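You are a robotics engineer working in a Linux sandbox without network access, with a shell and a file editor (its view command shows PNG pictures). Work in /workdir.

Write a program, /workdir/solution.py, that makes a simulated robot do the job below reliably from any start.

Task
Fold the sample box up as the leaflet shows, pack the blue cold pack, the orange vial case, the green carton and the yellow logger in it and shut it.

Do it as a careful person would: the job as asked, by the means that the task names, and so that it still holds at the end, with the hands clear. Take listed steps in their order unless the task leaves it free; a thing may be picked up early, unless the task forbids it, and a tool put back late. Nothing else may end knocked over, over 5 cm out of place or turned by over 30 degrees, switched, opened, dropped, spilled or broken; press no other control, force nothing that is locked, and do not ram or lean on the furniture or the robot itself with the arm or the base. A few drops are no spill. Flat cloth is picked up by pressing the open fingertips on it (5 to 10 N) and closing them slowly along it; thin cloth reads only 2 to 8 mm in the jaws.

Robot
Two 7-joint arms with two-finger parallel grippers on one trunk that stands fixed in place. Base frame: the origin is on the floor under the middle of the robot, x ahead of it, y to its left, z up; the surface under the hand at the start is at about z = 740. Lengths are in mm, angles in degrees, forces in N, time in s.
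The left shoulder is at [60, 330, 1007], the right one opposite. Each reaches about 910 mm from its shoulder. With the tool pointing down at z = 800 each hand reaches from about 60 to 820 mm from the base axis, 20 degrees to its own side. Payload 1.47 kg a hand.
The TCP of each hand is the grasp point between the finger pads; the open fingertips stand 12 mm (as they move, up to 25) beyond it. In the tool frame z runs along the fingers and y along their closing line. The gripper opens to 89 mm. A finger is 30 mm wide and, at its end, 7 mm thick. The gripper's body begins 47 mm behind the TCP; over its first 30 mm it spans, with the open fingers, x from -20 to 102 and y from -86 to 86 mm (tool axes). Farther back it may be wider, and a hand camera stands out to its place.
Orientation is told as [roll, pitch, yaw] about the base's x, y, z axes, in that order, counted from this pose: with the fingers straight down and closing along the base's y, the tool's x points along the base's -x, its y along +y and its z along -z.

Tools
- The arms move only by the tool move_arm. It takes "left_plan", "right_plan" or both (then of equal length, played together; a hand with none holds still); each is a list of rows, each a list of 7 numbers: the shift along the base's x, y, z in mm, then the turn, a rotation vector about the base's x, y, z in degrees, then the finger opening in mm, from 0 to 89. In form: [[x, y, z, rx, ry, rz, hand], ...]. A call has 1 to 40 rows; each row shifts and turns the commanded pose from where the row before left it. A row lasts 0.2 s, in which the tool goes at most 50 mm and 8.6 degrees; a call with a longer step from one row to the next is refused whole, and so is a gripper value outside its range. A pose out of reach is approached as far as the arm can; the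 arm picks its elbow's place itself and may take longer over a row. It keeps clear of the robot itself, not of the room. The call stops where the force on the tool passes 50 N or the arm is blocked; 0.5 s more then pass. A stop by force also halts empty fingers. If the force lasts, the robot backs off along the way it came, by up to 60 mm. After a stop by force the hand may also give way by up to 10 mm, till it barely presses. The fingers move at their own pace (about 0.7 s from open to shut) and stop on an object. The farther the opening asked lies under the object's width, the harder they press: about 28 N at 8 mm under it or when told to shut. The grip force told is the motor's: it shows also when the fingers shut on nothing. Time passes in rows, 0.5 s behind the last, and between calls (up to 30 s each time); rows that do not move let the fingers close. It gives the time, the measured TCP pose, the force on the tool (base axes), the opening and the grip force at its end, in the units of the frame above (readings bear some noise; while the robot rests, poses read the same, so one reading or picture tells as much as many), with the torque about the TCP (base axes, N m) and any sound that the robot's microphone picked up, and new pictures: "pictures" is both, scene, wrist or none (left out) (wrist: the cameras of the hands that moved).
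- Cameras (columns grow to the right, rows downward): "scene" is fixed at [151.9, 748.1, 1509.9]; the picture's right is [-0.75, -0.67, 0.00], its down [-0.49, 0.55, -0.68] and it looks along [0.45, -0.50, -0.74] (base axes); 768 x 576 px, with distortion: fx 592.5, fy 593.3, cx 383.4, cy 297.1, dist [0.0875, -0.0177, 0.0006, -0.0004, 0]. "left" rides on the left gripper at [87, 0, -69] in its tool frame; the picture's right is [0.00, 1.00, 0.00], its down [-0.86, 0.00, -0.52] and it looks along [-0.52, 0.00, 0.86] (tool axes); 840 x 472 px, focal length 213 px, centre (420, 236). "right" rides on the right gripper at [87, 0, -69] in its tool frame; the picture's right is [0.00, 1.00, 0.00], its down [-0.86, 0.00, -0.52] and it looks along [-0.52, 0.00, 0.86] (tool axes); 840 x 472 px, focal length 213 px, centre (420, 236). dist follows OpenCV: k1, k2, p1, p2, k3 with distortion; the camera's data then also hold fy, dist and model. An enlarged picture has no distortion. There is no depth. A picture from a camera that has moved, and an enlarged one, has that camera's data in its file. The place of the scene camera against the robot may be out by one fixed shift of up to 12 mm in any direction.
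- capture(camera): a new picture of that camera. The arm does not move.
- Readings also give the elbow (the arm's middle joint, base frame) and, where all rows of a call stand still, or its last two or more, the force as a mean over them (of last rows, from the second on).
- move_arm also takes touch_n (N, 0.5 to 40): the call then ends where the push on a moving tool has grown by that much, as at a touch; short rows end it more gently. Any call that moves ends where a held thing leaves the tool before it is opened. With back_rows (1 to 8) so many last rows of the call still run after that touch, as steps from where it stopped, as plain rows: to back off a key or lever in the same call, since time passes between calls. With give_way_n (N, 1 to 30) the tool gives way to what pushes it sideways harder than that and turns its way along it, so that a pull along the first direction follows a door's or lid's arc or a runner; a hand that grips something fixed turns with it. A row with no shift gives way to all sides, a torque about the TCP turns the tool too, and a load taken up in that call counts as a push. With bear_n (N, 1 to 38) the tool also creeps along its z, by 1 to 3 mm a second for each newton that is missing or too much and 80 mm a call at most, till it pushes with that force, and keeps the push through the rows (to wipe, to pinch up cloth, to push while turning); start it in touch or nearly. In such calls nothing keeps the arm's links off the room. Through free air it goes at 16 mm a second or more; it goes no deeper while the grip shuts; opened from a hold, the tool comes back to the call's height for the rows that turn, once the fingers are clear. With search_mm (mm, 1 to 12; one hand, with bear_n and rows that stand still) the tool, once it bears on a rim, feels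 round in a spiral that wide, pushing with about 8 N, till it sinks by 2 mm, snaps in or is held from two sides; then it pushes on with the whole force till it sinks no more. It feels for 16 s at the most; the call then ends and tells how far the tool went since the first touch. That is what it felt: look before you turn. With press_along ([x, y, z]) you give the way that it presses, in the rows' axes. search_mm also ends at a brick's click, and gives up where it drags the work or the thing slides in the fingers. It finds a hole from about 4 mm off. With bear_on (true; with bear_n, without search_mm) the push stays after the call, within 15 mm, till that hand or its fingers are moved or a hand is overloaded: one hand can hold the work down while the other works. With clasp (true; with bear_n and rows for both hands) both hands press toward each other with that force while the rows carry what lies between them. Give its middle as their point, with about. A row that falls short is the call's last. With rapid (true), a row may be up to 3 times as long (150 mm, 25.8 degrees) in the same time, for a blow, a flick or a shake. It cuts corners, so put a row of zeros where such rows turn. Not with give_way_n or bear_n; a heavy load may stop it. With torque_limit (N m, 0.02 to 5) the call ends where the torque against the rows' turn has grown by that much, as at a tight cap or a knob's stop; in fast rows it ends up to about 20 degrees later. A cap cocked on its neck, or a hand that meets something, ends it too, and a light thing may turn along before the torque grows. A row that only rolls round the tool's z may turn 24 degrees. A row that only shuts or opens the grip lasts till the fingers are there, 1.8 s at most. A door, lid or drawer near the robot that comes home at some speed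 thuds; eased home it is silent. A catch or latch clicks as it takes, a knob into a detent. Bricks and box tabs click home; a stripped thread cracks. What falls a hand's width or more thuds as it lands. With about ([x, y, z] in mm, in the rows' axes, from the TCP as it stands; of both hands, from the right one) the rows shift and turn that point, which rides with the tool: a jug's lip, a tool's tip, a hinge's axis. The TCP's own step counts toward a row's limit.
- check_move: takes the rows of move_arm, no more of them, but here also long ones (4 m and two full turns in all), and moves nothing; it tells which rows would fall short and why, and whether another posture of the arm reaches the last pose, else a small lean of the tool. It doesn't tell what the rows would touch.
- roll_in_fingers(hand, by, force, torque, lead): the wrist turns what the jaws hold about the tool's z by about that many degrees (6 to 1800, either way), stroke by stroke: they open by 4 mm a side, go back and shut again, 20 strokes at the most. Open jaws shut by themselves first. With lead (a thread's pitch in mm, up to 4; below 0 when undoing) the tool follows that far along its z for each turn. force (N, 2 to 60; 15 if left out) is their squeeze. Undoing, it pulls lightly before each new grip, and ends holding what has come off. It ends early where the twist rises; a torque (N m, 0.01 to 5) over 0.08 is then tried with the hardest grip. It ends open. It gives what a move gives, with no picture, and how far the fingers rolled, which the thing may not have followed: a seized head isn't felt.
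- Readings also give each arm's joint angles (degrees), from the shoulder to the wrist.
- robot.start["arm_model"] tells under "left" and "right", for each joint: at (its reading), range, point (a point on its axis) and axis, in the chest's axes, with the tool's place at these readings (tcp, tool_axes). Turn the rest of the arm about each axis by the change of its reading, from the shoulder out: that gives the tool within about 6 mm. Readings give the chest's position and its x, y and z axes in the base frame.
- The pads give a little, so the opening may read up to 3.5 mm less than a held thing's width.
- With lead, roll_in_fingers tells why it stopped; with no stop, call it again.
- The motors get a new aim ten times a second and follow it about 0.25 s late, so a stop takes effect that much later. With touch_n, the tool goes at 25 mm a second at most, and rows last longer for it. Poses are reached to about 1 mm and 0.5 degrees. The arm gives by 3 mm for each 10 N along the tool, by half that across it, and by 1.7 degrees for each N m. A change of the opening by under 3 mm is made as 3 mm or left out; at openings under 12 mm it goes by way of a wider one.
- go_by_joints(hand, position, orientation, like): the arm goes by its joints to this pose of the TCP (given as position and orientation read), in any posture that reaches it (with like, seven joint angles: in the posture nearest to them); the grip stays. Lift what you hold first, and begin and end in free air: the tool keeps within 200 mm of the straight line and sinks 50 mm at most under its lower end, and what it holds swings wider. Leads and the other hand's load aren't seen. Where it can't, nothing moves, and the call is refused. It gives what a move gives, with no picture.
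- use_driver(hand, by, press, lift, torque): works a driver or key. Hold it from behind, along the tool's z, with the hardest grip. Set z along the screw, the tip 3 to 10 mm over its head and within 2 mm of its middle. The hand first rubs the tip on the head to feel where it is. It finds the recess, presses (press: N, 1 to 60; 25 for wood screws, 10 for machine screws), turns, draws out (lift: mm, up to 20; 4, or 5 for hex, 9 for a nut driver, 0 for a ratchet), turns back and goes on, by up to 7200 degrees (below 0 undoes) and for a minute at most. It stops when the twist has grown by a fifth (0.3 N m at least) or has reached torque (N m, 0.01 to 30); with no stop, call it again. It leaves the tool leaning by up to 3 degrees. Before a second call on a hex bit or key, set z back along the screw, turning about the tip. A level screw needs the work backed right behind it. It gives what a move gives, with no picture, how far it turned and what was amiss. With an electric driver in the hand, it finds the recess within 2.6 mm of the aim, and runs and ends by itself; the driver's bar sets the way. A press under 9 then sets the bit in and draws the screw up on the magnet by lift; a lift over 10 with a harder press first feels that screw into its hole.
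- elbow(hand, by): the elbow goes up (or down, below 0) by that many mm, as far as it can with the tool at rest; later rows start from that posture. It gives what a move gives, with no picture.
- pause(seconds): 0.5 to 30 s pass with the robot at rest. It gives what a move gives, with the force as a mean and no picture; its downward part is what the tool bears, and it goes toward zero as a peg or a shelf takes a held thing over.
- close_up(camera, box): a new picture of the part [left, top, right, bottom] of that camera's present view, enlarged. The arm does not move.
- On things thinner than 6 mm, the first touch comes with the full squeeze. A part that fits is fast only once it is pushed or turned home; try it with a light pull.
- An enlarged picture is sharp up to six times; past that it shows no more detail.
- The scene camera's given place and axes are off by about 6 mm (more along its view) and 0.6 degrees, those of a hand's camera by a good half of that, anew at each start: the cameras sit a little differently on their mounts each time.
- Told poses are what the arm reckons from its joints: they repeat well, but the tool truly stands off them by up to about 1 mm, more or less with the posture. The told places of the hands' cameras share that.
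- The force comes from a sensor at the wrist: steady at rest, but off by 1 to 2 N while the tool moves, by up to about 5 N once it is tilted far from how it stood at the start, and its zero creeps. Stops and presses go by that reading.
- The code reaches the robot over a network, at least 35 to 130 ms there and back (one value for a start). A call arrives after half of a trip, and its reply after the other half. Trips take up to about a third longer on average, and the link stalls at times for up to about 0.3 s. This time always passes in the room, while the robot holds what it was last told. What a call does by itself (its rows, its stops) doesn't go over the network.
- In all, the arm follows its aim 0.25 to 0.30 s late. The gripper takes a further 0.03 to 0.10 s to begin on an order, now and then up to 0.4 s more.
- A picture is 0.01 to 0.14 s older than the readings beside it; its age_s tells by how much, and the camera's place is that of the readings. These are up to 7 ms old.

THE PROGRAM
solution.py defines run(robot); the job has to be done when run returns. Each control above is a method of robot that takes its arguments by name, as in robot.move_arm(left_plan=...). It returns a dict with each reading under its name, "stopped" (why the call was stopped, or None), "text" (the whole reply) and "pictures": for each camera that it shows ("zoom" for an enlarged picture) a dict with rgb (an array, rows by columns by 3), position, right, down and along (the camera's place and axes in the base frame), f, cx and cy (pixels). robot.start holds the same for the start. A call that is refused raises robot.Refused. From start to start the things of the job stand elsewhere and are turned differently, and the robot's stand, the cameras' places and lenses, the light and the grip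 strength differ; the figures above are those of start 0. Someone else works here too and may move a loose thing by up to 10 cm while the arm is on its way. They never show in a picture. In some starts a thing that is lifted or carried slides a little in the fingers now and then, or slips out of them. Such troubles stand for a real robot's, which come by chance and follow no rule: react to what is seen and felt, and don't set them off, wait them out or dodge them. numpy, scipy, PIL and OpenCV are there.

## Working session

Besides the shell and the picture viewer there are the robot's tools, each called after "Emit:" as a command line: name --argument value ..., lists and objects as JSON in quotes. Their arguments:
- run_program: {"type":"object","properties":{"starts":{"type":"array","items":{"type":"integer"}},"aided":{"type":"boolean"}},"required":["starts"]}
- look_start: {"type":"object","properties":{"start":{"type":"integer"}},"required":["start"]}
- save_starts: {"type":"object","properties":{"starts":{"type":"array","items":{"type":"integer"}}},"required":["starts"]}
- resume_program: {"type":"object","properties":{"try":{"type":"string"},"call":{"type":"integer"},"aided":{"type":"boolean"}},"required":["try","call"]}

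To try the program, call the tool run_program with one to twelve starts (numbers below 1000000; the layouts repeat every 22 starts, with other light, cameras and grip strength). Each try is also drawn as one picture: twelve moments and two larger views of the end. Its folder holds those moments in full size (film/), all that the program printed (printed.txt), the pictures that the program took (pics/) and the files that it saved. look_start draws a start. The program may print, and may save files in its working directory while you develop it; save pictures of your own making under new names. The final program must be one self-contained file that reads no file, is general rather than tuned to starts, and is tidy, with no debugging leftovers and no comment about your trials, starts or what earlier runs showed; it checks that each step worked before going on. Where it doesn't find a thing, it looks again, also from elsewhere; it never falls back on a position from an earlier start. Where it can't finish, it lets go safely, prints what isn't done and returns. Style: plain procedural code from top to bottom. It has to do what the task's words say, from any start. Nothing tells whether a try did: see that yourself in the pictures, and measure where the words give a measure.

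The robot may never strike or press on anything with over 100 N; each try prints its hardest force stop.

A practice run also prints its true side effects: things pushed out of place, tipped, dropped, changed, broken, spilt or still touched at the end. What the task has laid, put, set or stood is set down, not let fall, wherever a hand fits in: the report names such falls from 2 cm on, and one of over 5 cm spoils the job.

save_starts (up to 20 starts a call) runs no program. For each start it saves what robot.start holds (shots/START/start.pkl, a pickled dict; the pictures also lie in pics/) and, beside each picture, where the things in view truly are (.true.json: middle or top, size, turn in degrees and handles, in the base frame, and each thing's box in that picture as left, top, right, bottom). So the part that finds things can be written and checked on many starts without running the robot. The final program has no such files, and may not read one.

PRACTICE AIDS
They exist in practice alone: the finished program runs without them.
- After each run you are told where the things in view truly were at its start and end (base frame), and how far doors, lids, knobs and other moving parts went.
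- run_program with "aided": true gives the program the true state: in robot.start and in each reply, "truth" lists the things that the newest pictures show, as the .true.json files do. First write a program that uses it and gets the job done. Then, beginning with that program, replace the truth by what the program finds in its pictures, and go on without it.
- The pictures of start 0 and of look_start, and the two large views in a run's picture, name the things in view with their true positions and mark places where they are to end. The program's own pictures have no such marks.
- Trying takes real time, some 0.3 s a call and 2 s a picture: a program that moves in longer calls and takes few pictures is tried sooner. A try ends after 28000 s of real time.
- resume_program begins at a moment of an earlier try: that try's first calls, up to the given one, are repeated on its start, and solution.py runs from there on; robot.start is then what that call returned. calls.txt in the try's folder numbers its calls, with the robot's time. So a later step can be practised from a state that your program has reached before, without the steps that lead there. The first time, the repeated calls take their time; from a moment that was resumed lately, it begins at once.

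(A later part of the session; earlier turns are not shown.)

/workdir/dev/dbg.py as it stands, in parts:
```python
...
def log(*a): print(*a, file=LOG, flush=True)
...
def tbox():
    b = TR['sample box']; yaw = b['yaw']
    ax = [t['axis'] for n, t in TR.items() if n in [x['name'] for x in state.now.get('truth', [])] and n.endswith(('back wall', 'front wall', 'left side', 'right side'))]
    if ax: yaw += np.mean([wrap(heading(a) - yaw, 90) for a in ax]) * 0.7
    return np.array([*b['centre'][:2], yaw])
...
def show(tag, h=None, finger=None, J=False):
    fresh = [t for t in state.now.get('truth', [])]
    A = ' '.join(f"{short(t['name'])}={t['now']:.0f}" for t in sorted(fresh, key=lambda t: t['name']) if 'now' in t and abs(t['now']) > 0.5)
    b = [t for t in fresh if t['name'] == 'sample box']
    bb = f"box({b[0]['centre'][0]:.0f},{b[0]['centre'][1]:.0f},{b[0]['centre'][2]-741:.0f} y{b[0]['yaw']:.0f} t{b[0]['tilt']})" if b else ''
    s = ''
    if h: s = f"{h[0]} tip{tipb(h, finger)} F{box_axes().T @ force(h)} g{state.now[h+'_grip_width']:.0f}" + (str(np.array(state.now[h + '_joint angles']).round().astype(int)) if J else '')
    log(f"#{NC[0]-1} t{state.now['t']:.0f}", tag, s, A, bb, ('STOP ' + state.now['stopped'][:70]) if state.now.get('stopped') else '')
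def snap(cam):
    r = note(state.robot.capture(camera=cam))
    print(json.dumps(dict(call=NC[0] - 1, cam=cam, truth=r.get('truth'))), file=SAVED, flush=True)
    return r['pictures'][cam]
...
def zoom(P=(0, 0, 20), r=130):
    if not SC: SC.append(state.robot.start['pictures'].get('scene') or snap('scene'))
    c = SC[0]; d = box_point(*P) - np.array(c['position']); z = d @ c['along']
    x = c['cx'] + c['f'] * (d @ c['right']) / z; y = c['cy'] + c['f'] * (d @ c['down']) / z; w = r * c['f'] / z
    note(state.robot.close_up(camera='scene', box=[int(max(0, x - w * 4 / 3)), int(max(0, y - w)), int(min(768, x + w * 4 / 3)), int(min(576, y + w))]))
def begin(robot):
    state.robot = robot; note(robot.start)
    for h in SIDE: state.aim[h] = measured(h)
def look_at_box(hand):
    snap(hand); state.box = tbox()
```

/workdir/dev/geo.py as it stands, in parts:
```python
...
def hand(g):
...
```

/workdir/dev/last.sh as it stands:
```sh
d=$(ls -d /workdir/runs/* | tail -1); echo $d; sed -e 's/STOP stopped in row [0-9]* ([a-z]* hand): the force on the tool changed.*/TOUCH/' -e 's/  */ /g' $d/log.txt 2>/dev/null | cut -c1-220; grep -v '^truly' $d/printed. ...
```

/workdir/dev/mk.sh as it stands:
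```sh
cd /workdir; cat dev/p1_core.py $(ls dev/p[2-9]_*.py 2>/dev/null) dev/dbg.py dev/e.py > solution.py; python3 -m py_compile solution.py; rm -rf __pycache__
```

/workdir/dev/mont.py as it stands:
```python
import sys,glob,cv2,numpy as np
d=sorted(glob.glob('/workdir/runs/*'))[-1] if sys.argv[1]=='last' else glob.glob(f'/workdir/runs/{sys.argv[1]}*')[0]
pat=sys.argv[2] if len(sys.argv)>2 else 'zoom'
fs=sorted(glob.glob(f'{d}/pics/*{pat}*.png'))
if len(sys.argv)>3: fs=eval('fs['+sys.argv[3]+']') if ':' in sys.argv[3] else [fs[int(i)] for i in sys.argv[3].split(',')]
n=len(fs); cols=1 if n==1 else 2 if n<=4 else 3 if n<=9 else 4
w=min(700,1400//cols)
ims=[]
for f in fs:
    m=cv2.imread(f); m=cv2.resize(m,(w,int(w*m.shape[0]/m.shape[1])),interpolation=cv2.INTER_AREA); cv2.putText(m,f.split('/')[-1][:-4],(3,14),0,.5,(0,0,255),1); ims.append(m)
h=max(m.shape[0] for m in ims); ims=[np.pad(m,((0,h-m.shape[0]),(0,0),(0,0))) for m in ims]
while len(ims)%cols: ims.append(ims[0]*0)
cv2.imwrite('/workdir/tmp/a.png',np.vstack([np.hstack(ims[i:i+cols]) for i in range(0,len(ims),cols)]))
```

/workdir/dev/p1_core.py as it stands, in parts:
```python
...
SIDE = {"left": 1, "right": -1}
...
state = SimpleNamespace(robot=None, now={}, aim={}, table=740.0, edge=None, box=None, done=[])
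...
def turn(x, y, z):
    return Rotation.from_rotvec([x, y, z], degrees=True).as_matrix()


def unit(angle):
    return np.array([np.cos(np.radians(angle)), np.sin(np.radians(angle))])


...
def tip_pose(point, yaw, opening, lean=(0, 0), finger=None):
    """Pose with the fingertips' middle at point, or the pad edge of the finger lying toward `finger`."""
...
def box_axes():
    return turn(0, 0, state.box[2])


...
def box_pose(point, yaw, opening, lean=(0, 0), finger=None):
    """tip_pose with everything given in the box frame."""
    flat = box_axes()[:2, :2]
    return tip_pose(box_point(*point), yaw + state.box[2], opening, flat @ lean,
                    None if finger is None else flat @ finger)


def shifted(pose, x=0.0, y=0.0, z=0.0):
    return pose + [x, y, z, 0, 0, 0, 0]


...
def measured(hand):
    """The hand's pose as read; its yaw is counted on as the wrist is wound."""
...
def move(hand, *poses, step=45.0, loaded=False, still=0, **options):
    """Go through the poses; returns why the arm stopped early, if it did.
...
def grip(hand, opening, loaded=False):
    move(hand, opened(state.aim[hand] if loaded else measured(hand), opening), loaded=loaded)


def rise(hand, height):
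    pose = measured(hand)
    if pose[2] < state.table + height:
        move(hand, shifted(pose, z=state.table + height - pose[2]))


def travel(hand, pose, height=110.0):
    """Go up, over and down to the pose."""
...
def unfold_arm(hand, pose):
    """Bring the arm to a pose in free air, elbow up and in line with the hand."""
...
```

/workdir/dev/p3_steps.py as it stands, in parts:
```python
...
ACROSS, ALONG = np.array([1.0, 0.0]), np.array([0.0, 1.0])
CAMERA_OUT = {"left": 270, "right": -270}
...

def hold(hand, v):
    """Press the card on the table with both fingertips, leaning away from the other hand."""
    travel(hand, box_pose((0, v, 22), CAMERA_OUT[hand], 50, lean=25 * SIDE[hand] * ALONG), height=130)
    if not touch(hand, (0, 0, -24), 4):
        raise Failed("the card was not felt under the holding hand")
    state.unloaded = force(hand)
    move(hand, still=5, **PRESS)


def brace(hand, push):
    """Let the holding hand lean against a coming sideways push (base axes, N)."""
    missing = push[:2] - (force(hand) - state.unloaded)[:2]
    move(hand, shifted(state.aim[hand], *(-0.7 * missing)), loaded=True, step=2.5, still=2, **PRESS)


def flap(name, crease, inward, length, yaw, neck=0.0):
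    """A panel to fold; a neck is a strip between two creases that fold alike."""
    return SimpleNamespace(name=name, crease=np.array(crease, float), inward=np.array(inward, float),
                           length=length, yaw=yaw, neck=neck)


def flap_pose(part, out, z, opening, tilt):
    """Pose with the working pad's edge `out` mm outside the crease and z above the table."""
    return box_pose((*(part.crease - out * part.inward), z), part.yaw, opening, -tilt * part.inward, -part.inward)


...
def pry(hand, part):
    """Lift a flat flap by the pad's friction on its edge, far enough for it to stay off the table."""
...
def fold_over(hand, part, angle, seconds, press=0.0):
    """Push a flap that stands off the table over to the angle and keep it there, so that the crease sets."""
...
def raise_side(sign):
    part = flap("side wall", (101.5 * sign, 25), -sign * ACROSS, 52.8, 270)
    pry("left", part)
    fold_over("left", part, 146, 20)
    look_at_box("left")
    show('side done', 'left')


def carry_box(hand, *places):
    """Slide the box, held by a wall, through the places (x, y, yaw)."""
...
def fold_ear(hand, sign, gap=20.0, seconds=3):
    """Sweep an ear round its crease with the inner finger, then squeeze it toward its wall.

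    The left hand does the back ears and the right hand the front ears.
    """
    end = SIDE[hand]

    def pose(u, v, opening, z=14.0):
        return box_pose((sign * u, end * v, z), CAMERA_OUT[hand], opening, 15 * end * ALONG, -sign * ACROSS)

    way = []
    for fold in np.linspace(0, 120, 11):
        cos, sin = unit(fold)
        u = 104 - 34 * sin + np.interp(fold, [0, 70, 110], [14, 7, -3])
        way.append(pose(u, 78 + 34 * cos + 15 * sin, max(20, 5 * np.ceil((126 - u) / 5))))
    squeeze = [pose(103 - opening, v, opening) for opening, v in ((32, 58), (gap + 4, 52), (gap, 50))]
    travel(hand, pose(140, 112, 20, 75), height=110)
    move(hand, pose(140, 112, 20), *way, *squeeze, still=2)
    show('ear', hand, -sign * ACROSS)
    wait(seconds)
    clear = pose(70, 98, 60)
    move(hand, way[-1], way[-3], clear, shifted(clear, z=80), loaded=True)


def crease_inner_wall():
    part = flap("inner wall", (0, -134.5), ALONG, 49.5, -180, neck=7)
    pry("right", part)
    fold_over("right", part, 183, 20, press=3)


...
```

Emit:
run_program --starts '[2]' --aided true

```text
start 2: the program ran to its end; ended at 253 s after 102 calls; force stops 0; side effects: sendout inner is still touched; sendout back is still touched; picture: runs/021_start2/film.png
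truly, at the start (base frame, mm): sample box middle [575.0, 99.0, 741.0], turned 14.0 degrees; blue cold pack middle [610.0, -240.0, 750.0], turned -127.0 degrees; sample box inside top [575.0, 101.0, 743.0], turned 14.0 degrees; orange vial case middle [466.0, -117.0, 751.0], turned 153.0 degrees; green carton middle [722.0, -162.0, 751.0], turned -172.0 degrees; yellow logger middle [777.0, -251.0, 749.0], turned -8.0 degrees; sample box left back ear middle [425.0, 173.0, 741.0], turned to 0.0 degrees (shut 90.0, open 0.0); sample box left side middle [451.0, 69.0, 741.0], turned to 0.0 degrees (shut 90.0, open 0.0); sample box back wall middle [550.0, 204.0, 741.0], turned to -0.0 degrees (shut 90.0, open 0.0); sample box left lid wing middle [410.0, 280.0, 741.0], turned to 0.0 degrees (shut 90.0, open 0.0); sample box lid middle [525.0, 304.0, 741.0], turned to -0.0 degrees (shut 90.0, open 0.0); sample box left front ear middle [477.0, -36.0, 741.0], turned to -0.0 degrees (shut 90.0, open 0.0); sample box front wall middle [601.0, -6.0, 741.0], turned to -0.0 degrees (shut 90.0, open 0.0); sample box wall top middle [609.0, -35.0, 741.0], turned to -0.0 degrees (shut 90.0, open 0.0); sample box right back ear middle [674.0, 234.0, 741.0], turned to 0.0 degrees (shut 90.0, open 0.0); sample box lid flap middle [501.0, 400.0, 741.0], turned to 0.0 degrees (shut 90.0, open 0.0)
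truly, at the end (base frame, mm): sample box middle [507.0, 176.0, 741.0], turned 0.0 degrees; sample box inside top [507.0, 178.0, 743.0], turned 0.0 degrees; orange vial case middle [466.0, -117.0, 751.0], turned 153.0 degrees; green carton middle [722.0, -162.0, 751.0], turned -172.0 degrees; yellow logger middle [777.0, -251.0, 749.0], turned -8.0 degrees; sample box back wall middle [507.0, 285.0, 741.0], turned to -0.0 degrees (shut 90.0, open 0.0); sample box inner wall middle [507.0, 70.0, 758.0], turned to 13.1 degrees (shut 90.0, open 0.0); sample box front wall middle [507.0, 68.0, 741.0], turned to -0.0 degrees (shut 90.0, open 0.0); sample box wall top middle [507.0, 44.0, 744.0], turned to 139.5 degrees (shut 90.0, open 0.0); sample box left front ear middle [430.0, 99.0, 772.0], turned to 90.7 degrees (shut 90.0, open 0.0); sample box right front ear middle [584.0, 98.0, 773.0], turned to 90.6 degrees (shut 90.0, open 0.0); sample box right back ear middle [584.0, 253.0, 773.0], turned to 91.7 degrees (shut 90.0, open 0.0); sample box left back ear middle [431.0, 254.0, 772.0], turned to 91.7 degrees (shut 90.0, open 0.0); sample box lid middle [508.0, 388.0, 742.0], turned to 0.3 degrees (shut 90.0, open 0.0); sample box left side middle [401.0, 177.0, 768.0], turned to 81.0 degrees (shut 90.0, open 0.0); sample box right side middle [613.0, 176.0, 768.0], turned to 80.1 degrees (shut 90.0, open 0.0)
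truly, parts that move: sample box left back ear turns from 90 (shut) to 0 (open) degrees: 0 at the start, -6.4 to 158.3 on the way, 91.7 at the end; sample box left side turns from 90 (shut) to 0 (open) degrees: 0 at the start, 0 to 137.7 on the way, 81 at the end; sample box back wall turns from 90 (shut) to 0 (open) degrees: -0 at the start, -0.1 to 2.8 on the way, -0 at the end; sample box left lid wing turns from 90 (shut) to 0 (open) degrees: 0 at the start, 0 to 0 on the way, -0 at the end; sample box lid turns from 90 (shut) to 0 (open) degrees: -0 at the start, -0 to 0.3 on the way, 0.3 at the end; sample box left front ear turns from 90 (shut) to 0 (open) degrees: -0 at the start, -6.4 to 157.6 on the way, 90.7 at the end; sample box front wall turns from 90 (shut) to 0 (open) degrees: -0 at the start, -0.1 to 3.4 on the way, -0 at the end; sample box wall top turns from 90 (shut) to 0 (open) degrees: -0 at the start, -0 to 155.7 on the way, 139.5 at the end
```

```bash
cd /workdir; sh dev/last.sh
```

```text
/workdir/runs/021_start2
#5 t19 hold r tip[ 3.9 -49.6 9.4] F[-11.2 -3.9 32.5] g54[26 46 3 87 32 46 82] box(576,100,0 y14 t0) 
#11 t28 edge l tip[-152.8 25.9 0.2] F[-5.8 1. 4.7] g89 box(577,100,0 y14 t0) 
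#12 t32 top l tip[-139.5 26.5 32.3] F[-11.3 1.9 3.2] g89 Lside=37 box(579,100,0 y13 t0) 
#14 t39 over l tip[-70.3 23.7 28.2] F[-3.1 0.8 6.6] g30 Lbear=-5 Lfear=-5 Lside=137 box(579,100,0 y13 t0) 
#17 t63 side done l tip[-102.6 24.2 98. ] F[ 0. 0.1 -0.2] g30 Lbear=-1 Lfear=-1 Lside=82 box(579,100,0 y13 t0) 
#23 t71 pinch l tip[-102.9 25.3 26.3] F[ 0. 0.5 -0.1] g3 Lbear=-1 Lfear=-1 Lside=90 box(572,97,1 y13 t0) 
#24 t73 carried l tip[-102.4 25.1 28.4] F[ 0.3 0.1 -0.1] g3[ 18 1 1 149 0 30 110] Lbear=-1 Lfear=-1 Lside=90 box(509,179,2 y0 t1) 
#27 t76 placed Lbear=-1 Lfear=-1 Lside=82 box(509,180,1 y0 t0) 
#30 t83 hold r tip[ 3.4 -48.3 9.4] F[-7.3 -8.7 32.7] g53[ 36 40 7 101 35 27 100] Lbear=-1 Lfear=-1 Lside=82 box(510,181,0 y0 t0) 
#36 t92 edge l tip[154.2 26.1 2.5] F[10.1 0.5 -0.4] g89 Lfear=-1 Lside=82 Rside=2 box(510,181,0 y0 t0) 
#37 t95 top l tip[139.6 26.6 36.3] F[7.5 0.7 1.6] g89 Lbear=-1 Lfear=-1 Lside=82 Rside=43 box(510,181,0 y0 t0) 
#39 t103 over l tip[73.7 24.5 30. ] F[1.6 0.7 5.9] g31 Lbear=-1 Lfear=-1 Lside=82 Rbear=-2 Rfear=-2 Rside=135 box(510,181,0 y0 t0) 
#42 t127 side done l tip[101.1 24.5 99. ] F[-0.2 -0.1 -0.3] g30 Lbear=-1 Lfear=-1 Lside=82 Rbear=-1 Rfear=-1 Rside=81 box(510,182,0 y0 t0) 
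#45 t135 ear l tip[82.7 48.8 13.3] F[0.9 0.6 0.8] g20 Lfear=-1 Lside=82 Rbear=158 Rfear=-1 Rside=90 box(510,181,0 y0 t0) 
#48 t140 ear done l tip[98.4 97. 93.7] F[ 0. 0. -0.1] g60 Lfear=-1 Lside=82 Rbear=92 Rfear=-1 Rside=81 box(510,181,0 y0 t0) 
#50 t148 ear l tip[-83.8 50.5 14.6] F[-0.1 -0.1 -0.1] g20 Lbear=158 Lfear=-1 Lside=88 Rbear=92 Rfear=-1 Rside=81 box(511,181,0 y0 t0) 
#53 t154 ear done l tip[-100.7 99.5 94.2] F[-0.1 -0.1 0. ] g60 Lbear=92 Lfear=-1 Lside=82 Rbear=92 Rfear=-1 Rside=81 box(511,181,0 y0 t0) 
#60 t166 hold l tip[ -1. 110.3 8.7] F[-2.9 -2. 33.5] g53[ -3 19 -2 130 42 40 51] Lbear=92 Lfear=-1 Rbear=92 Rfear=-1 box(507,176,1 y0 t0) 
#63 t172 ear r tip[ 83.1 -50.6 13.1] F[ 2.1 -1.5 0.1] g20 Lbear=92 Rbear=92 Rfear=158 Rside=90 box(507,176,1 y0 t0) 
#66 t178 ear done r tip[100.1 -97.9 93.1] F[0.1 0. 0. ] g60[ 36 42 -5 78 19 53 112] Lbear=92 Rbear=92 Rfear=91 Rside=81 box(507,176,1 y0 t0) 
#68 t185 ear r tip[-82.3 -50. 14.2] F[ 0.1 -0.8 -0.6] g20 Lbear=92 Lfear=158 Lside=89 Rbear=92 box(507,176,1 y0 t0) 
#71 t190 ear done r tip[-99.3 -98. 94.5] F[-0.2 -0.1 -0.1] g60[ 49 14 -3 123 19 34 122] Lbear=92 Lfear=91 Lside=82 Rbear=92 Rside=81 box(507,176,1 y0 t0) 
#78 t200 edge r tip[ 1. -192.2 0.6] F[-2.1 -8. 4.5] g89 Lbear=92 Lfear=91 Rbear=92 Rfear=91 box(507,176,0 y0 t0) 
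#79 t204 top r tip[ 1.8 -177.9 37.6] F[ -3.5 -12.6 6.4] g89 inner=21 Lbear=92 Lfear=91 Rbear=92 Rfear=91 wall top=22 box(507,176,0 y0 t0) 
#81 t212 over r tip[ 1.5 -99.4 9.5] F[-1.1 -3.2 7.5] g30 inner=18 Lbear=92 Lfear=108 Rbear=92 Rfear=108 Rside=81 wall top=156 box(507,176,0 y0 t0) 
#84 t236 creased inner=9 Lbear=92 Lfear=91 Rbear=92 Rfear=91 wall top=94 box(507,176,0 y0 t0) 
#88 t239 raise r tip[ 0.6 -131.8 22.7] F[-1.8 -4.6 0.2] g70 bwall=3 fwall=3 inner=9 Lbear=92 Lfear=91 Lside=81 Rbear=92 Rfear=91 Rside=80 wall top=107 box(507,177,4 y0 t3) 
#90 t241 raise r tip[ 0.1 -108.9 36.9] F[ 0.5 -0.8 0. ] g70 fwall=1 inner=10 Lbear=92 Lfear=91 Lside=81 Rbear=92 Rfear=91 Rside=80 wall top=119 box(507,176,0 y0 t0) 
#92 t243 raise r tip[ -0.2 -82.8 38.5] F[-0.3 -1.4 0.2] g70 fwall=3 inner=12 Lbear=92 Lfear=91 Lside=81 Rbear=92 Rfear=91 Rside=80 wall top=136 box(507,176,0 y0 t0) 
#94 t244 roll r tip[ -0. -82. 39.5] F[-0.1 1. 1.8] g50 inner=12 Lbear=92 Lfear=91 Lside=81 Rbear=92 Rfear=91 Rside=80 wall top=128 box(507,176,0 y0 t0) 
#95 t245 roll r tip[ 0.2 -82.6 37.2] F[-0.9 0.8 1.6] g45 inner=12 Lbear=92 Lfear=91 Lside=81 Rbear=92 Rfear=91 Rside=80 wall top=128 box(507,176,0 y0 t0) 
#96 t247 roll r tip[ -0.5 -81.9 35.8] F[0. 0. 2.] g39 inner=12 Lbear=92 Lfear=91 Lside=81 Rbear=92 Rfear=91 Rside=80 wall top=128 box(507,176,0 y0 t0) 
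#97 t248 roll r tip[ -1.2 -82.3 32.7] F[-1.2 1.1 2.4] g35 inner=12 Lbear=92 Lfear=91 Lside=81 Rbear=92 Rfear=91 Rside=80 wall top=130 box(507,176,0 y0 t0) 
#98 t249 roll r tip[ -0.4 -82.2 25.6] F[-0.4 1.9 2.9] g30 inner=13 Lbear=92 Lfear=91 Lside=81 Rbear=92 Rfear=91 Rside=80 wall top=137 box(507,176,0 y0 t0) 
#99 t250 roll r tip[ -0.5 -81.9 22.2] F[0.4 2. 3.1] g21 inner=13 Lbear=92 Lfear=91 Lside=81 Rbear=92 Rfear=91 Rside=80 wall top=140 box(507,176,0 y0 t0) 
#100 t251 roll r tip[ -0.7 -82. 22.8] F[0.4 2.3 2.9] g14 inner=13 Lbear=92 Lfear=91 Lside=81 Rbear=92 Rfear=91 Rside=80 wall top=139 box(507,176,0 y0 t0) 
#101 t253 roll r tip[ -1. -77.3 22.3] F[-0.3 1.7 2.8] g0 inner=13 Lbear=92 Lfear=91 Lside=81 Rbear=92 Rfear=91 Rside=80 wall top=140 box(507,176,0 y0 t0) 
```

```bash
cd /workdir
python3 - <<'EOF'
s=open('dev/p3_steps.py').read()
s=s.replace('''def hold(hand, v):
    """Press the card on the table with both fingertips, leaning away from the other hand."""
    travel(hand, box_pose((0, v, 22), CAMERA_OUT[hand], 50, lean=25 * SIDE[hand] * ALONG), height=130)''','''def hold(hand, v, lean=25, opening=50):
    """Press the card on the table with both fingertips, leaning away from the other hand."""
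    travel(hand, box_pose((0, v, 22), CAMERA_OUT[hand], opening, lean * SIDE[hand] * ALONG), height=130)''')
a=s.index('def crease_inner_wall(')
s=s[:a]+'''def raise_front_wall():
    part = flap("front wall", (0, -81.5), ALONG, 109.5, -180)
    pry("right", part)
    fold_over("right", part, 92, 10)


def roll_inner_wall():
    """The leading finger rolls the inner wall over the ears, the other backs the front wall; both press the tabs home."""
    part = flap("front wall", (0, -81.5), ALONG, 109.5, -180)
    outline = np.array([[0, 0], [7, 0], [13, 11]]) @ turn(0, 0, 25)[:2, :2].T

    def leading(crease, angle, radius):
        along, normal = unit(180 - angle), unit(270 - angle)
        v, z = crease + radius * along + (1.5 + np.max(-outline @ normal)) * normal
        return box_pose((0, v, z), -180, 55, -25 * ALONG, ALONG)

    rising = [leading(np.array([-81.5, 1.5]), angle, 92) for angle in np.linspace(35, 90, 8)]
    curling = [leading(np.array([-80.0, 54.5]), angle, 39) for angle in np.linspace(100, 180, 9)]
    behind = shifted(rising[0], *(box_axes() @ [0, -25, 0]))
    travel("right", behind, height=150)
    move("right", *rising)
    snap('right'); show('risen', 'right', ALONG)
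    for k in (0, 3, 6):
        move("right", *curling[k:k + 3], loaded=True)
        show('curl', 'right', ALONG)
    zoom((0, -80, 30), 100)
    for z, opening, tilt in ((36, 45, 25), (33, 41, 12), (31, 36, 0), (23, 30, 0), (22, 22, 0), (22, 14, 0), (22, 0, 0)):
        move("right", flap_pose(part, 1.0 if opening else -3.5, z, opening, tilt), loaded=True, step=4)
        show('roll', 'right', -ALONG)
    zoom((0, -80, 30), 100)

'''
open('dev/p3_steps.py','w').write(s)
s=open('dev/dbg.py').read()
s=s.replace("""    for h in SIDE: state.aim[h] = measured(h)
""","""    for h in SIDE: state.aim[h] = measured(h)
    state.unloaded = np.zeros(3)
""")
open('dev/dbg.py','w').write(s)
EOF
cat > dev/e.py <<'EOF'
def run(robot):
    begin(robot); look_at_box('left')
    rise('right', 130); travel('right', shifted(measured('right'), y=-80))
    hold('left', 58, 12, 30); brace('left', np.zeros(3)); show('hold', 'left', J=True)
    look_at_box('right')
    for s in (1, -1):
        fold_ear('right', s); look_at_box('right'); show('ear done', 'right')
    raise_front_wall(); look_at_box('right'); show('raised'); zoom()
    roll_inner_wall()
    grip('right', 40); rise('right', 120); look_at_box('right'); show('rolled'); zoom()
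EOF
sh dev/mk.sh
```

```text
(no output)
```

Emit:
resume_program --try "021_start2" --call 53 --aided true

```text
start 2: the program ran to its end; ended at 259 s after 59 calls; force stops 0; side effects: sendout is still touched; sendout inner is still touched; picture: runs/022_start2/film.png
truly, at the start (base frame, mm): sample box middle [575.0, 99.0, 741.0], turned 14.0 degrees; blue cold pack middle [610.0, -240.0, 750.0], turned -127.0 degrees; sample box inside top [575.0, 101.0, 743.0], turned 14.0 degrees; orange vial case middle [466.0, -117.0, 751.0], turned 153.0 degrees; green carton middle [722.0, -162.0, 751.0], turned -172.0 degrees; yellow logger middle [777.0, -251.0, 749.0], turned -8.0 degrees; sample box left back ear middle [425.0, 173.0, 741.0], turned to 0.0 degrees (shut 90.0, open 0.0); sample box left side middle [451.0, 69.0, 741.0], turned to 0.0 degrees (shut 90.0, open 0.0); sample box back wall middle [550.0, 204.0, 741.0], turned to -0.0 degrees (shut 90.0, open 0.0); sample box left lid wing middle [410.0, 280.0, 741.0], turned to 0.0 degrees (shut 90.0, open 0.0); sample box lid middle [525.0, 304.0, 741.0], turned to -0.0 degrees (shut 90.0, open 0.0); sample box left front ear middle [477.0, -36.0, 741.0], turned to -0.0 degrees (shut 90.0, open 0.0); sample box front wall middle [601.0, -6.0, 741.0], turned to -0.0 degrees (shut 90.0, open 0.0); sample box wall top middle [609.0, -35.0, 741.0], turned to -0.0 degrees (shut 90.0, open 0.0); sample box right back ear middle [674.0, 234.0, 741.0], turned to 0.0 degrees (shut 90.0, open 0.0); sample box lid flap middle [501.0, 400.0, 741.0], turned to 0.0 degrees (shut 90.0, open 0.0)
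truly, at the end (base frame, mm): sample box middle [510.0, 175.0, 741.0], turned 0.0 degrees; sample box inside top [510.0, 177.0, 743.0], turned 0.0 degrees; orange vial case middle [466.0, -117.0, 751.0], turned 153.0 degrees; green carton middle [722.0, -162.0, 751.0], turned -172.0 degrees; yellow logger middle [777.0, -251.0, 749.0], turned -8.0 degrees; sample box inner wall middle [510.0, 108.0, 819.0], turned to 8.8 degrees (shut 90.0, open 0.0); sample box back wall middle [510.0, 284.0, 742.0], turned to 0.3 degrees (shut 90.0, open 0.0); sample box wall top middle [510.0, 89.0, 797.0], turned to 40.0 degrees (shut 90.0, open 0.0); sample box right back ear middle [592.0, 253.0, 776.0], turned to 91.7 degrees (shut 90.0, open 0.0); sample box left back ear middle [427.0, 253.0, 776.0], turned to 91.7 degrees (shut 90.0, open 0.0); sample box front wall middle [510.0, 91.0, 768.0], turned to 82.8 degrees (shut 90.0, open 0.0); sample box right front ear middle [592.0, 97.0, 776.0], turned to 90.5 degrees (shut 90.0, open 0.0); sample box left front ear middle [427.0, 97.0, 776.0], turned to 90.1 degrees (shut 90.0, open 0.0); sample box right side middle [620.0, 175.0, 767.0], turned to 71.3 degrees (shut 90.0, open 0.0); sample box left side middle [400.0, 176.0, 767.0], turned to 70.1 degrees (shut 90.0, open 0.0); sample box lid middle [510.0, 387.0, 742.0], turned to -0.4 degrees (shut 90.0, open 0.0)
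truly, parts that move: sample box left back ear turns from 90 (shut) to 0 (open) degrees: 0 at the start, -6.4 to 158.3 on the way, 91.7 at the end; sample box left side turns from 90 (shut) to 0 (open) degrees: 0 at the start, 0 to 137.7 on the way, 70.1 at the end; sample box back wall turns from 90 (shut) to 0 (open) degrees: -0 at the start, -0.1 to 1 on the way, 0.3 at the end; sample box left lid wing turns from 90 (shut) to 0 (open) degrees: 0 at the start, 0 to 0 on the way, 0 at the end; sample box lid turns from 90 (shut) to 0 (open) degrees: -0 at the start, -0.5 to -0 on the way, -0.4 at the end; sample box left front ear turns from 90 (shut) to 0 (open) degrees: -0 at the start, -6.4 to 158.5 on the way, 90.1 at the end; sample box front wall turns from 90 (shut) to 0 (open) degrees: -0 at the start, -0 to 101.6 on the way, 82.8 at the end; sample box wall top turns from 90 (shut) to 0 (open) degrees: -0 at the start, -0 to 61.3 on the way, 40 at the end
```

```bash
cd /workdir; sh dev/last.sh | sed -e 's/Lbear=9[0-9] //; s/Rbear=9[0-9] //'; python3 dev/mont.py last zoom
```

```text
/workdir/runs/022_start2
#7 t166 hold l tip[-0.7 58.2 5.7] F[-2.8 -1.1 33.5] g31[ 3 17 5 133 21 29 80] Lfear=-1 Lside=82 Rfear=-1 Rside=81 box(509,176,0 y0 t0) 
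#10 t172 ear r tip[ 83.1 -50.6 14.6] F[ 1.7 -1.5 -0.6] g21 Lside=82 Rfear=158 Rside=90 box(509,176,0 y0 t0) 
#13 t178 ear done r tip[100. -97.6 94. ] F[-0.1 -0.4 0.7] g60 Lside=82 Rfear=90 Rside=81 box(509,176,0 y0 t0) 
#15 t187 ear r tip[-82.5 -49.7 13.5] F[ 0.1 -0.2 0.4] g20 Lfear=158 Lside=89 Rfear=90 Rside=81 box(509,176,0 y0 t0) 
#18 t193 ear done r tip[-99.3 -98.8 93.9] F[-0.1 0. 0.2] g60 Lfear=90 Lside=82 Rfear=90 Rside=81 box(509,176,0 y0 t0) 
#24 t204 edge r tip[ 0.5 -192.6 0.7] F[-1.8 -8.4 4.4] g89 Lfear=90 Lside=82 Rfear=90 Rside=81 box(510,176,0 y0 t0) 
#25 t207 top r tip[ 0.3 -155. 72.1] F[-0.1 -0.2 0. ] g88 fwall=4 inner=-1 Lfear=90 Lside=82 Rfear=90 Rside=81 wall top=1 box(510,176,0 y0 t0) 
#32 t217 edge r tip[ 0.8 -192.3 0.5] F[-4.2 -9.5 6.2] g89 fwall=4 inner=-1 Lfear=90 Lside=82 Rfear=90 Rside=81 wall top=2 box(510,176,0 y0 t0) 
#33 t220 top r tip[ 1.1 -157.8 72. ] F[-0.6 -3.8 1.7] g89 fwall=35 inner=10 Lfear=90 Lside=82 Rfear=90 Rside=81 wall top=14 box(510,176,0 y0 t0) 
#35 t227 over r tip[ -1.2 -79.7 96.3] F[ 0. -1.5 -0.1] g30 bwall=1 fwall=86 inner=6 Lfear=90 Lside=82 Rfear=90 Rside=81 wall top=9 box(510,176,2 y0 t1) 
#38 t239 raised fwall=48 inner=1 Lfear=90 Lside=82 Rside=81 wall top=4 box(510,176,0 y0 t0) 
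#43 t244 risen r tip[ 0.5 -90.3 94.7] F[-0.3 -1.2 0.4] g55 fwall=87 inner=3 Lfear=90 Lside=82 Rfear=90 Rside=81 wall top=6 box(510,175,0 y0 t0) 
#44 t245 curl r tip[ 0.1 -65.7 92.7] F[-0.1 -2.4 1.7] g55 fwall=93 inner=10 Lfear=107 Lside=81 Rfear=105 Rside=81 wall top=14 box(510,175,0 y0 t0) 
#45 t246 curl r tip[ 1.1 -45.5 83. ] F[-0.8 -1. 5. ] g57 fwall=93 inner=14 Lfear=112 Lside=81 Rfear=110 Rside=80 wall top=30 box(510,175,0 y0 t0) 
#46 t248 curl r tip[ 1.1 -37.4 64.9] F[0.7 0.1 7.3] g58 fwall=93 inner=13 Lfear=108 Lside=81 Rfear=107 Rside=81 wall top=57 box(510,175,0 y0 t0) 
#48 t249 roll r tip[ 1.5 -83.9 42.2] F[-0.3 -4.1 7.7] g48 fwall=92 inner=13 Lfear=108 Lside=82 Rfear=108 Rside=82 wall top=61 box(510,175,0 y0 t0) 
#49 t250 roll r tip[ 2.4 -85.6 42.9] F[-2.3 -7. 12.7] g45 fwall=93 inner=13 Lfear=118 Lside=82 Rfear=118 Rside=82 wall top=58 box(510,175,0 y0 t0) 
#50 t252 roll r tip[ 3.3 -85.6 41. ] F[-1.2 -7.7 13.4] g39 fwall=95 inner=13 Lfear=124 Lside=78 Rfear=140 Rside=81 wall top=56 box(510,175,0 y0 t0) 
#51 t253 roll r tip[ 3.8 -83.4 35.3] F[-0.6 -4.1 14.6] g34 fwall=101 inner=11 Lfear=139 Lside=71 Rfear=146 Rside=73 wall top=52 box(510,175,0 y0 t0) 
#52 t254 roll r tip[ 3.9 -83.6 33.9] F[ 2.1 -0.5 12.9] g31 fwall=102 inner=11 Lfear=140 Lside=70 Rfear=143 Rside=72 wall top=53 box(510,175,0 y0 t0) 
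#53 t255 roll r tip[ 4.1 -85.2 35.4] F[-0.4 -0.6 2.3] g31 fwall=99 inner=12 Lfear=132 Lside=70 Rfear=131 Rside=71 wall top=54 box(510,175,0 y0 t0) STOP stopped in row 2 (right hand): the held thing left
#54 t257 roll r tip[ 4.3 -86.4 36.5] F[-0.3 -0.8 2.2] g31 fwall=97 inner=12 Lfear=127 Lside=71 Rfear=127 Rside=71 wall top=54 box(510,175,0 y0 t0) STOP stopped in row 4 (right hand): the held thing left
#58 t259 rolled fwall=81 inner=9 Lfear=90 Lside=70 Rfear=91 Rside=71 wall top=40 box(510,175,0 y0 t0) 
```

View /workdir/tmp/a.png

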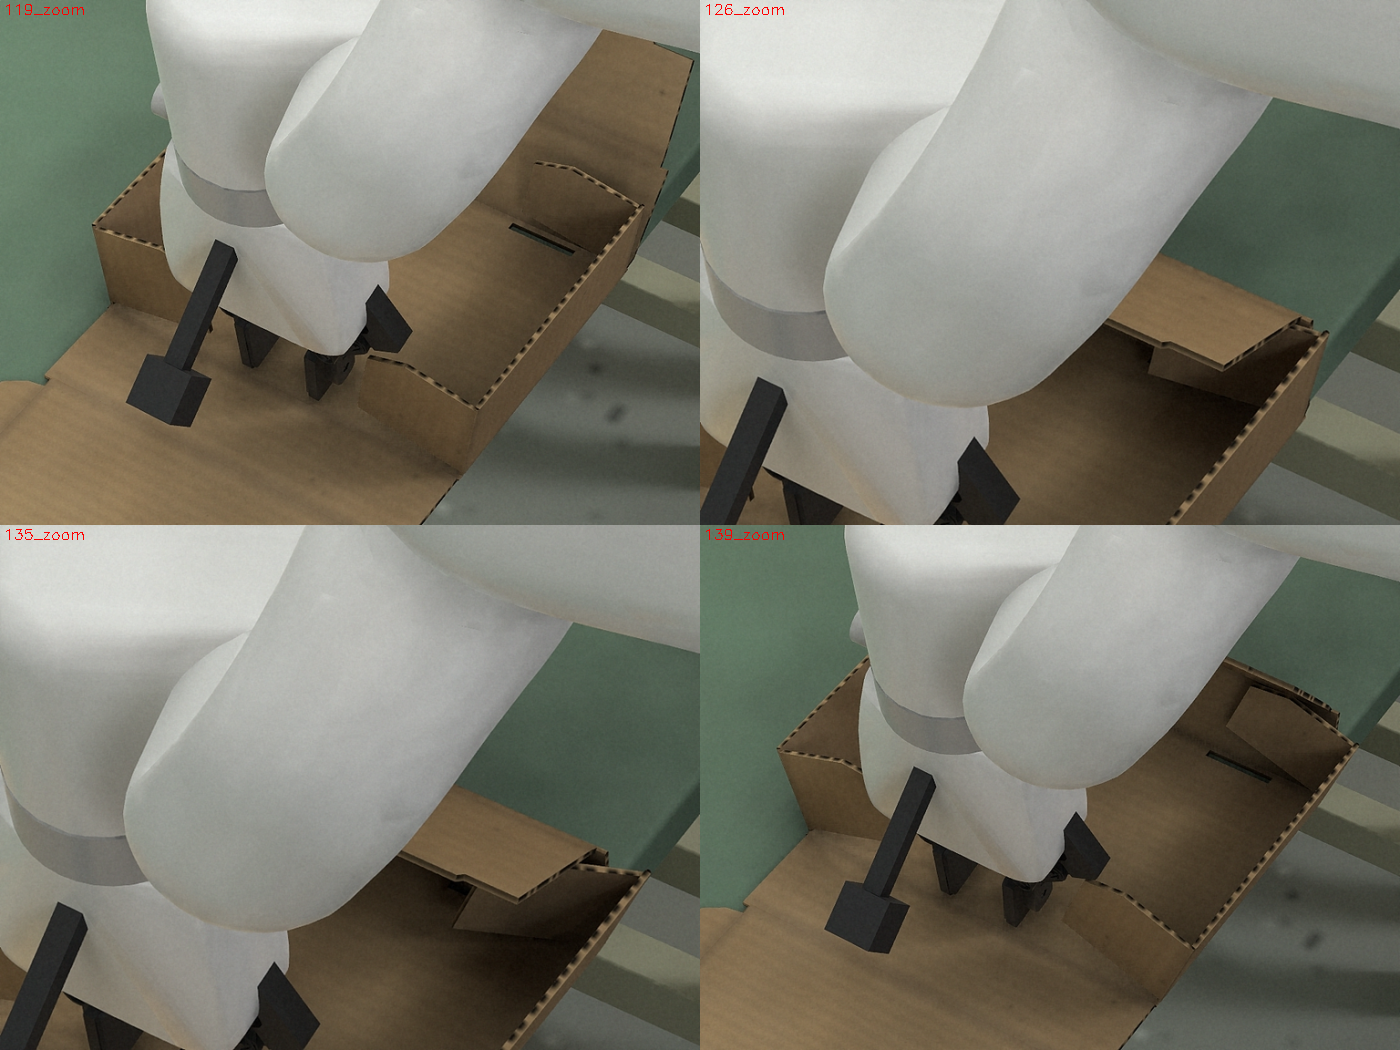

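```bash
cd /workdir; python3 - <<'EOF'
s=open('dev/p3_steps.py').read()
s=s.replace('fold_over("left", part, 146, 20)','fold_over("left", part, 163, 10)')
s=s.replace('u = 104 - 34 * sin','u = 102.5 - 34 * sin')
open('dev/p3_steps.py','w').write(s)
EOF
cat > dev/e.py <<'EOF'
def run(robot):
    begin(robot); state.box = tbox()
    unfold_arm('left', tip_pose([520, 300, 980], 270, 89))
    unfold_arm('right', tip_pose([480, -150, 980], -270, 50))
    hold('right', -50)
    raise_side(-1)
    rise('right', 130); travel('right', shifted(measured('right'), y=-150))
    look_at_box('left')
    travel('left', box_pose((-102, 25, 60), 270, 40)); move('left', box_pose((-101.5, 25, 28), 270, 40)); grip('left', 0)
    carry_box('left', (state.box[0], 180, state.box[2]), (510, 180, 0))
    grip('left', 30); rise('left', 150); look_at_box('left'); show('placed')
    hold('right', -50)
    raise_side(1)
    brace('right', np.zeros(3))
    for s in (1, -1):
        fold_ear('left', s); look_at_box('left'); show('ear done', 'left')
    rise('right', 130); travel('right', shifted(measured('right'), y=-80)); look_at_box('left')
    hold('left', 58, 12, 30); brace('left', np.zeros(3))
    look_at_box('right')
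    for s in (1, -1):
        fold_ear('right', s); look_at_box('right'); show('ear done', 'right')
    raise_front_wall(); look_at_box('right'); show('raised'); zoom()
    roll_inner_wall()
    grip('right', 40); rise('right', 120); look_at_box('right'); show('rolled'); zoom()
EOF
sh dev/mk.sh
```

```text
(no output)
```

Emit:
run_program --starts '[2]' --aided true

```text
start 2: the program ran to its end; ended at 235 s after 111 calls; force stops 0; side effects: sendout is still touched; picture: runs/023_start2/film.png
truly, at the start (base frame, mm): sample box middle [575.0, 99.0, 741.0], turned 14.0 degrees; blue cold pack middle [610.0, -240.0, 750.0], turned -127.0 degrees; sample box inside top [575.0, 101.0, 743.0], turned 14.0 degrees; orange vial case middle [466.0, -117.0, 751.0], turned 153.0 degrees; green carton middle [722.0, -162.0, 751.0], turned -172.0 degrees; yellow logger middle [777.0, -251.0, 749.0], turned -8.0 degrees; sample box left back ear middle [425.0, 173.0, 741.0], turned to 0.0 degrees (shut 90.0, open 0.0); sample box left side middle [451.0, 69.0, 741.0], turned to 0.0 degrees (shut 90.0, open 0.0); sample box back wall middle [550.0, 204.0, 741.0], turned to -0.0 degrees (shut 90.0, open 0.0); sample box left lid wing middle [410.0, 280.0, 741.0], turned to 0.0 degrees (shut 90.0, open 0.0); sample box lid middle [525.0, 304.0, 741.0], turned to -0.0 degrees (shut 90.0, open 0.0); sample box left front ear middle [477.0, -36.0, 741.0], turned to -0.0 degrees (shut 90.0, open 0.0); sample box front wall middle [601.0, -6.0, 741.0], turned to -0.0 degrees (shut 90.0, open 0.0); sample box wall top middle [609.0, -35.0, 741.0], turned to -0.0 degrees (shut 90.0, open 0.0); sample box right back ear middle [674.0, 234.0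, 741.0], turned to 0.0 degrees (shut 90.0, open 0.0); sample box lid flap middle [501.0, 400.0, 741.0], turned to 0.0 degrees (shut 90.0, open 0.0)
truly, at the end (base frame, mm): sample box middle [510.0, 174.0, 741.0], turned 0.0 degrees; blue cold pack middle [610.0, -240.0, 750.0], turned -127.0 degrees; sample box inside top [510.0, 176.0, 743.0], turned 0.0 degrees; orange vial case middle [466.0, -117.0, 751.0], turned 153.0 degrees; green carton middle [722.0, -162.0, 751.0], turned -172.0 degrees; yellow logger middle [777.0, -251.0, 749.0], turned -8.0 degrees; sample box inner wall middle [510.0, 82.0, 806.0], turned to 33.8 degrees (shut 90.0, open 0.0); sample box back wall middle [511.0, 282.0, 741.0], turned to 0.0 degrees (shut 90.0, open 0.0); sample box left back ear middle [438.0, 251.0, 768.0], turned to 92.2 degrees (shut 90.0, open 0.0); sample box wall top middle [510.0, 61.0, 787.0], turned to 54.8 degrees (shut 90.0, open 0.0); sample box right back ear middle [584.0, 251.0, 769.0], turned to 91.2 degrees (shut 90.0, open 0.0); sample box front wall middle [510.0, 76.0, 763.0], turned to 52.0 degrees (shut 90.0, open 0.0); sample box left front ear middle [438.0, 96.0, 768.0], turned to 89.5 degrees (shut 90.0, open 0.0); sample box right front ear middle [583.0, 95.0, 769.0], turned to 89.0 degrees (shut 90.0, open 0.0); sample box left side middle [409.0, 174.0, 768.0], turned to 90.3 degrees (shut 90.0, open 0.0); sample box right side middle [613.0, 174.0, 768.0], turned to 87.6 degrees (shut 90.0, open 0.0)
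truly, parts that move: sample box left back ear turns from 90 (shut) to 0 (open) degrees: 0 at the start, -48.5 to 160.5 on the way, 92.2 at the end; sample box left side turns from 90 (shut) to 0 (open) degrees: 0 at the start, 0 to 151.9 on the way, 90.3 at the end; sample box back wall turns from 90 (shut) to 0 (open) degrees: -0 at the start, -0 to 0.1 on the way, 0 at the end; sample box left lid wing turns from 90 (shut) to 0 (open) degrees: 0 at the start, 0 to 0 on the way, 0 at the end; sample box lid turns from 90 (shut) to 0 (open) degrees: -0 at the start, -0 to 0.2 on the way, -0 at the end; sample box left front ear turns from 90 (shut) to 0 (open) degrees: -0 at the start, -48.6 to 159.3 on the way, 89.5 at the end; sample box front wall turns from 90 (shut) to 0 (open) degrees: -0 at the start, -0 to 90.6 on the way, 52 at the end; sample box wall top turns from 90 (shut) to 0 (open) degrees: -0 at the start, -0.7 to 97.5 on the way, 54.8 at the end
```

```bash
cd /workdir; sh dev/last.sh | sed -e 's/Lbear=9[0-9] //; s/Rbear=9[0-9] //'; python3 dev/mont.py last zoom
```

```text
/workdir/runs/023_start2
#11 t30 edge l tip[-153.8 24.9 0.1] F[-7.9 0.3 3.6] g89 box(576,100,0 y14 t0) 
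#12 t33 top l tip[-139.7 26. 33.1] F[-11.5 2.4 4.1] g89 Lside=38 box(578,100,0 y13 t0) 
#14 t41 over l tip[-66.2 23.4 23.6] F[-6. 3.9 14. ] g31 Lbear=-28 Lfear=-28 Lside=147 box(578,100,0 y13 t0) 
#17 t55 side done l tip[-89.4 24.4 102.3] F[-0. 0.4 0. ] g30 Lbear=-25 Lfear=-25 Lside=90 box(578,100,0 y13 t0) 
#27 t67 placed Lbear=-25 Lfear=-25 Lside=90 box(511,180,1 y0 t0) 
#36 t84 edge l tip[154.1 25.3 1.9] F[ 8.9 -0.6 0.2] g89 Lfear=-25 Lside=90 Rside=2 box(512,181,0 y0 t0) 
#37 t87 top l tip[139.5 26.1 36.1] F[6.9 0.9 1.2] g89 Lfear=-25 Lside=90 Rside=42 box(512,182,0 y1 t0) 
#39 t95 over l tip[72.1 24. 25. ] F[ 4.1 0.5 11.9] g30 Lbear=-25 Lfear=-25 Lside=90 Rbear=-17 Rfear=-17 Rside=143 box(512,182,0 y1 t0) 
#42 t109 side done l tip[ 87.5 21.8 101.4] F[-0.1 -0.3 -0.1] g30 Lbear=-25 Lfear=-25 Lside=90 Rbear=-13 Rfear=-13 Rside=87 box(512,182,0 y1 t0) 
#45 t116 ear l tip[82.4 49. 14. ] F[ 0.8 0.3 -0.3] g20 Lfear=-25 Lside=90 Rbear=159 Rfear=-13 Rside=91 box(512,182,0 y1 t0) 
#48 t122 ear done l tip[99.1 97.6 93.9] F[-0.5 0.2 -0.3] g60 Lfear=-25 Lside=90 Rfear=-13 Rside=86 box(512,182,0 y1 t0) 
#50 t128 ear l tip[-83.3 49.6 14. ] F[-1.5 0.4 -0.5] g18 Lbear=160 Lfear=-25 Lside=92 Rfear=-13 Rside=86 box(513,181,0 y1 t0) 
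#53 t133 ear done l tip[-100.5 98.8 93.9] F[-0.4 0.4 -0.4] g60 Lfear=-25 Lside=88 Rfear=-13 Rside=86 box(513,181,0 y1 t0) 
#63 t152 ear r tip[ 83.3 -50.3 14.4] F[ 1.6 -1.6 -0.2] g20 Lside=88 Rfear=158 Rside=92 box(509,175,0 y0 t0) 
#66 t157 ear done r tip[ 99.4 -98.8 93.9] F[-0.5 0.4 -0.3] g60 Lside=88 Rfear=91 Rside=86 box(509,176,0 y0 t0) 
#68 t165 ear r tip[-82.8 -50. 14.9] F[0.1 0.2 0.4] g20 Lfear=159 Lside=87 Rside=86 box(510,176,0 y0 t0) 
#71 t170 ear done r tip[-102. -97.7 94.8] F[-0.2 0.3 0.8] g60 Lfear=92 Lside=87 Rfear=91 Rside=86 box(510,175,0 y0 t0) 
#77 t180 edge r tip[ -0. -192.3 0.5] F[-3.8 -9.8 5.7] g89 Lfear=92 Lside=87 Rfear=91 Rside=86 box(510,175,0 y0 t0) 
#78 t183 top r tip[ 0.2 -156.4 72. ] F[0.5 0. 0.1] g89 fwall=3 inner=-1 Lfear=92 Lside=87 Rfear=91 Rside=86 wall top=-1 box(510,175,0 y0 t0) 
#85 t192 edge r tip[ 0.2 -192.5 0.4] F[ -4.6 -10. 6.1] g89 fwall=3 inner=-1 Lfear=92 Lside=87 Rfear=91 Rside=86 wall top=-1 box(510,175,0 y0 t0) 
#86 t196 top r tip[ 1. -158.4 73. ] F[-1.3 -4.6 2.8] g89 fwall=33 inner=12 Lfear=92 Lside=87 Rfear=91 Rside=86 wall top=14 box(510,175,0 y0 t0) 
#88 t202 over r tip[ -0.3 -80.3 97. ] F[-0.7 -1.7 0.1] g30 fwall=86 inner=6 Lfear=92 Lside=87 Rfear=91 Rside=86 wall top=8 box(510,175,0 y0 t0) 
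#91 t214 raised fwall=49 inner=1 Lfear=92 Lside=87 Rside=86 wall top=3 box(510,174,0 y0 t0) 
#95 t218 risen r tip[ 0.2 -90.8 92.6] F[-0.1 -1.3 -0.4] g54 fwall=88 inner=3 Lfear=92 Lside=87 Rfear=91 Rside=86 wall top=5 box(510,174,0 y0 t0) 
#96 t220 curl r tip[ 0.1 -66.9 91.5] F[-0.1 -2.8 1.3] g55 fwall=90 inner=11 Lfear=92 Lside=87 Rfear=91 Rside=86 wall top=15 box(510,174,0 y0 t0) 
#97 t221 curl r tip[ 1.3 -45.9 81.6] F[ 0. -1.4 5.1] g56 fwall=90 inner=13 Lfear=92 Lside=87 Rfear=91 Rside=86 wall top=33 box(510,174,0 y0 t0) 
#98 t222 curl r tip[ 1.4 -38.9 61.5] F[ 0.4 -0.6 4.9] g56 fwall=91 inner=13 Lfear=94 Lside=87 Rfear=94 Rside=87 wall top=68 box(510,174,0 y0 t0) 
#100 t224 roll r tip[ 1.3 -83.8 39.6] F[ 0. -3.7 4.5] g46 fwall=91 inner=11 Lfear=95 Lside=87 Rfear=95 Rside=87 wall top=74 box(510,174,0 y0 t0) 
#101 t225 roll r tip[ 2. -83.8 38.4] F[-0.9 -4.6 7.9] g43 fwall=91 inner=26 Lfear=95 Lside=88 Rfear=95 Rside=88 wall top=81 box(510,174,0 y0 t0) 
#102 t226 roll r tip[ 1.9 -83.6 38.1] F[-2. -6.6 12. ] g36 fwall=91 inner=33 Lfear=93 Lside=90 Rfear=93 Rside=90 wall top=92 box(510,174,0 y0 t0) 
#103 t228 roll r tip[ 1.7 -82.8 27.8] F[ 0.7 -1.9 5.7] g32 fwall=90 inner=43 Lfear=92 Lside=90 Rfear=92 Rside=90 wall top=96 box(510,174,0 y0 t0) 
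#104 t229 roll r tip[ 1.7 -83.1 26.5] F[ 1. -1. 5.3] g24 fwall=90 inner=53 Lfear=92 Lside=90 Rfear=92 Rside=90 wall top=98 box(510,174,0 y0 t0) 
#105 t231 roll r tip[ 1.7 -83.7 25.7] F[-0.3 -1.6 5.7] g20 fwall=89 inner=63 Lfear=90 Lside=90 Rfear=90 Rside=90 wall top=96 box(510,174,0 y0 t0) 
#106 t232 roll r tip[ 1.7 -83.8 25.7] F[0.7 1.1 4.1] g19 fwall=89 inner=64 Lfear=90 Lside=90 Rfear=90 Rside=90 wall top=96 box(510,174,0 y0 t0) 
#110 t235 rolled fwall=52 inner=34 Lfear=90 Lside=90 Rfear=89 Rside=88 wall top=55 box(510,174,0 y0 t0) 
```

```bash
cd /workdir; cat > dev/e.py <<'EOF'
def run(robot):
    begin(robot); look_at_box('right'); state.box=np.array([510,174.2,0])
    part = flap("front wall", (0, -81.5), ALONG, 109.5, -180)
    for z, opening, tilt in ((18, 29, 0), (12, 26, 0), (12, 20, 0), (12, 14, 0), (12, 0, 0), (14, 0, 0), (14, 0, 8)):
        move("right", flap_pose(part, 1.0 if opening else -3.5, z, opening, tilt), step=4, still=3)
        show('roll', 'right', -ALONG); log('   grip', state.now['right_finger_force'])
    zoom((0, -80, 30), 100)
    grip('right', 40); rise('right', 120); look_at_box('right'); show('rolled'); zoom()
EOF
sh dev/mk.sh
```

```text
(no output)
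```

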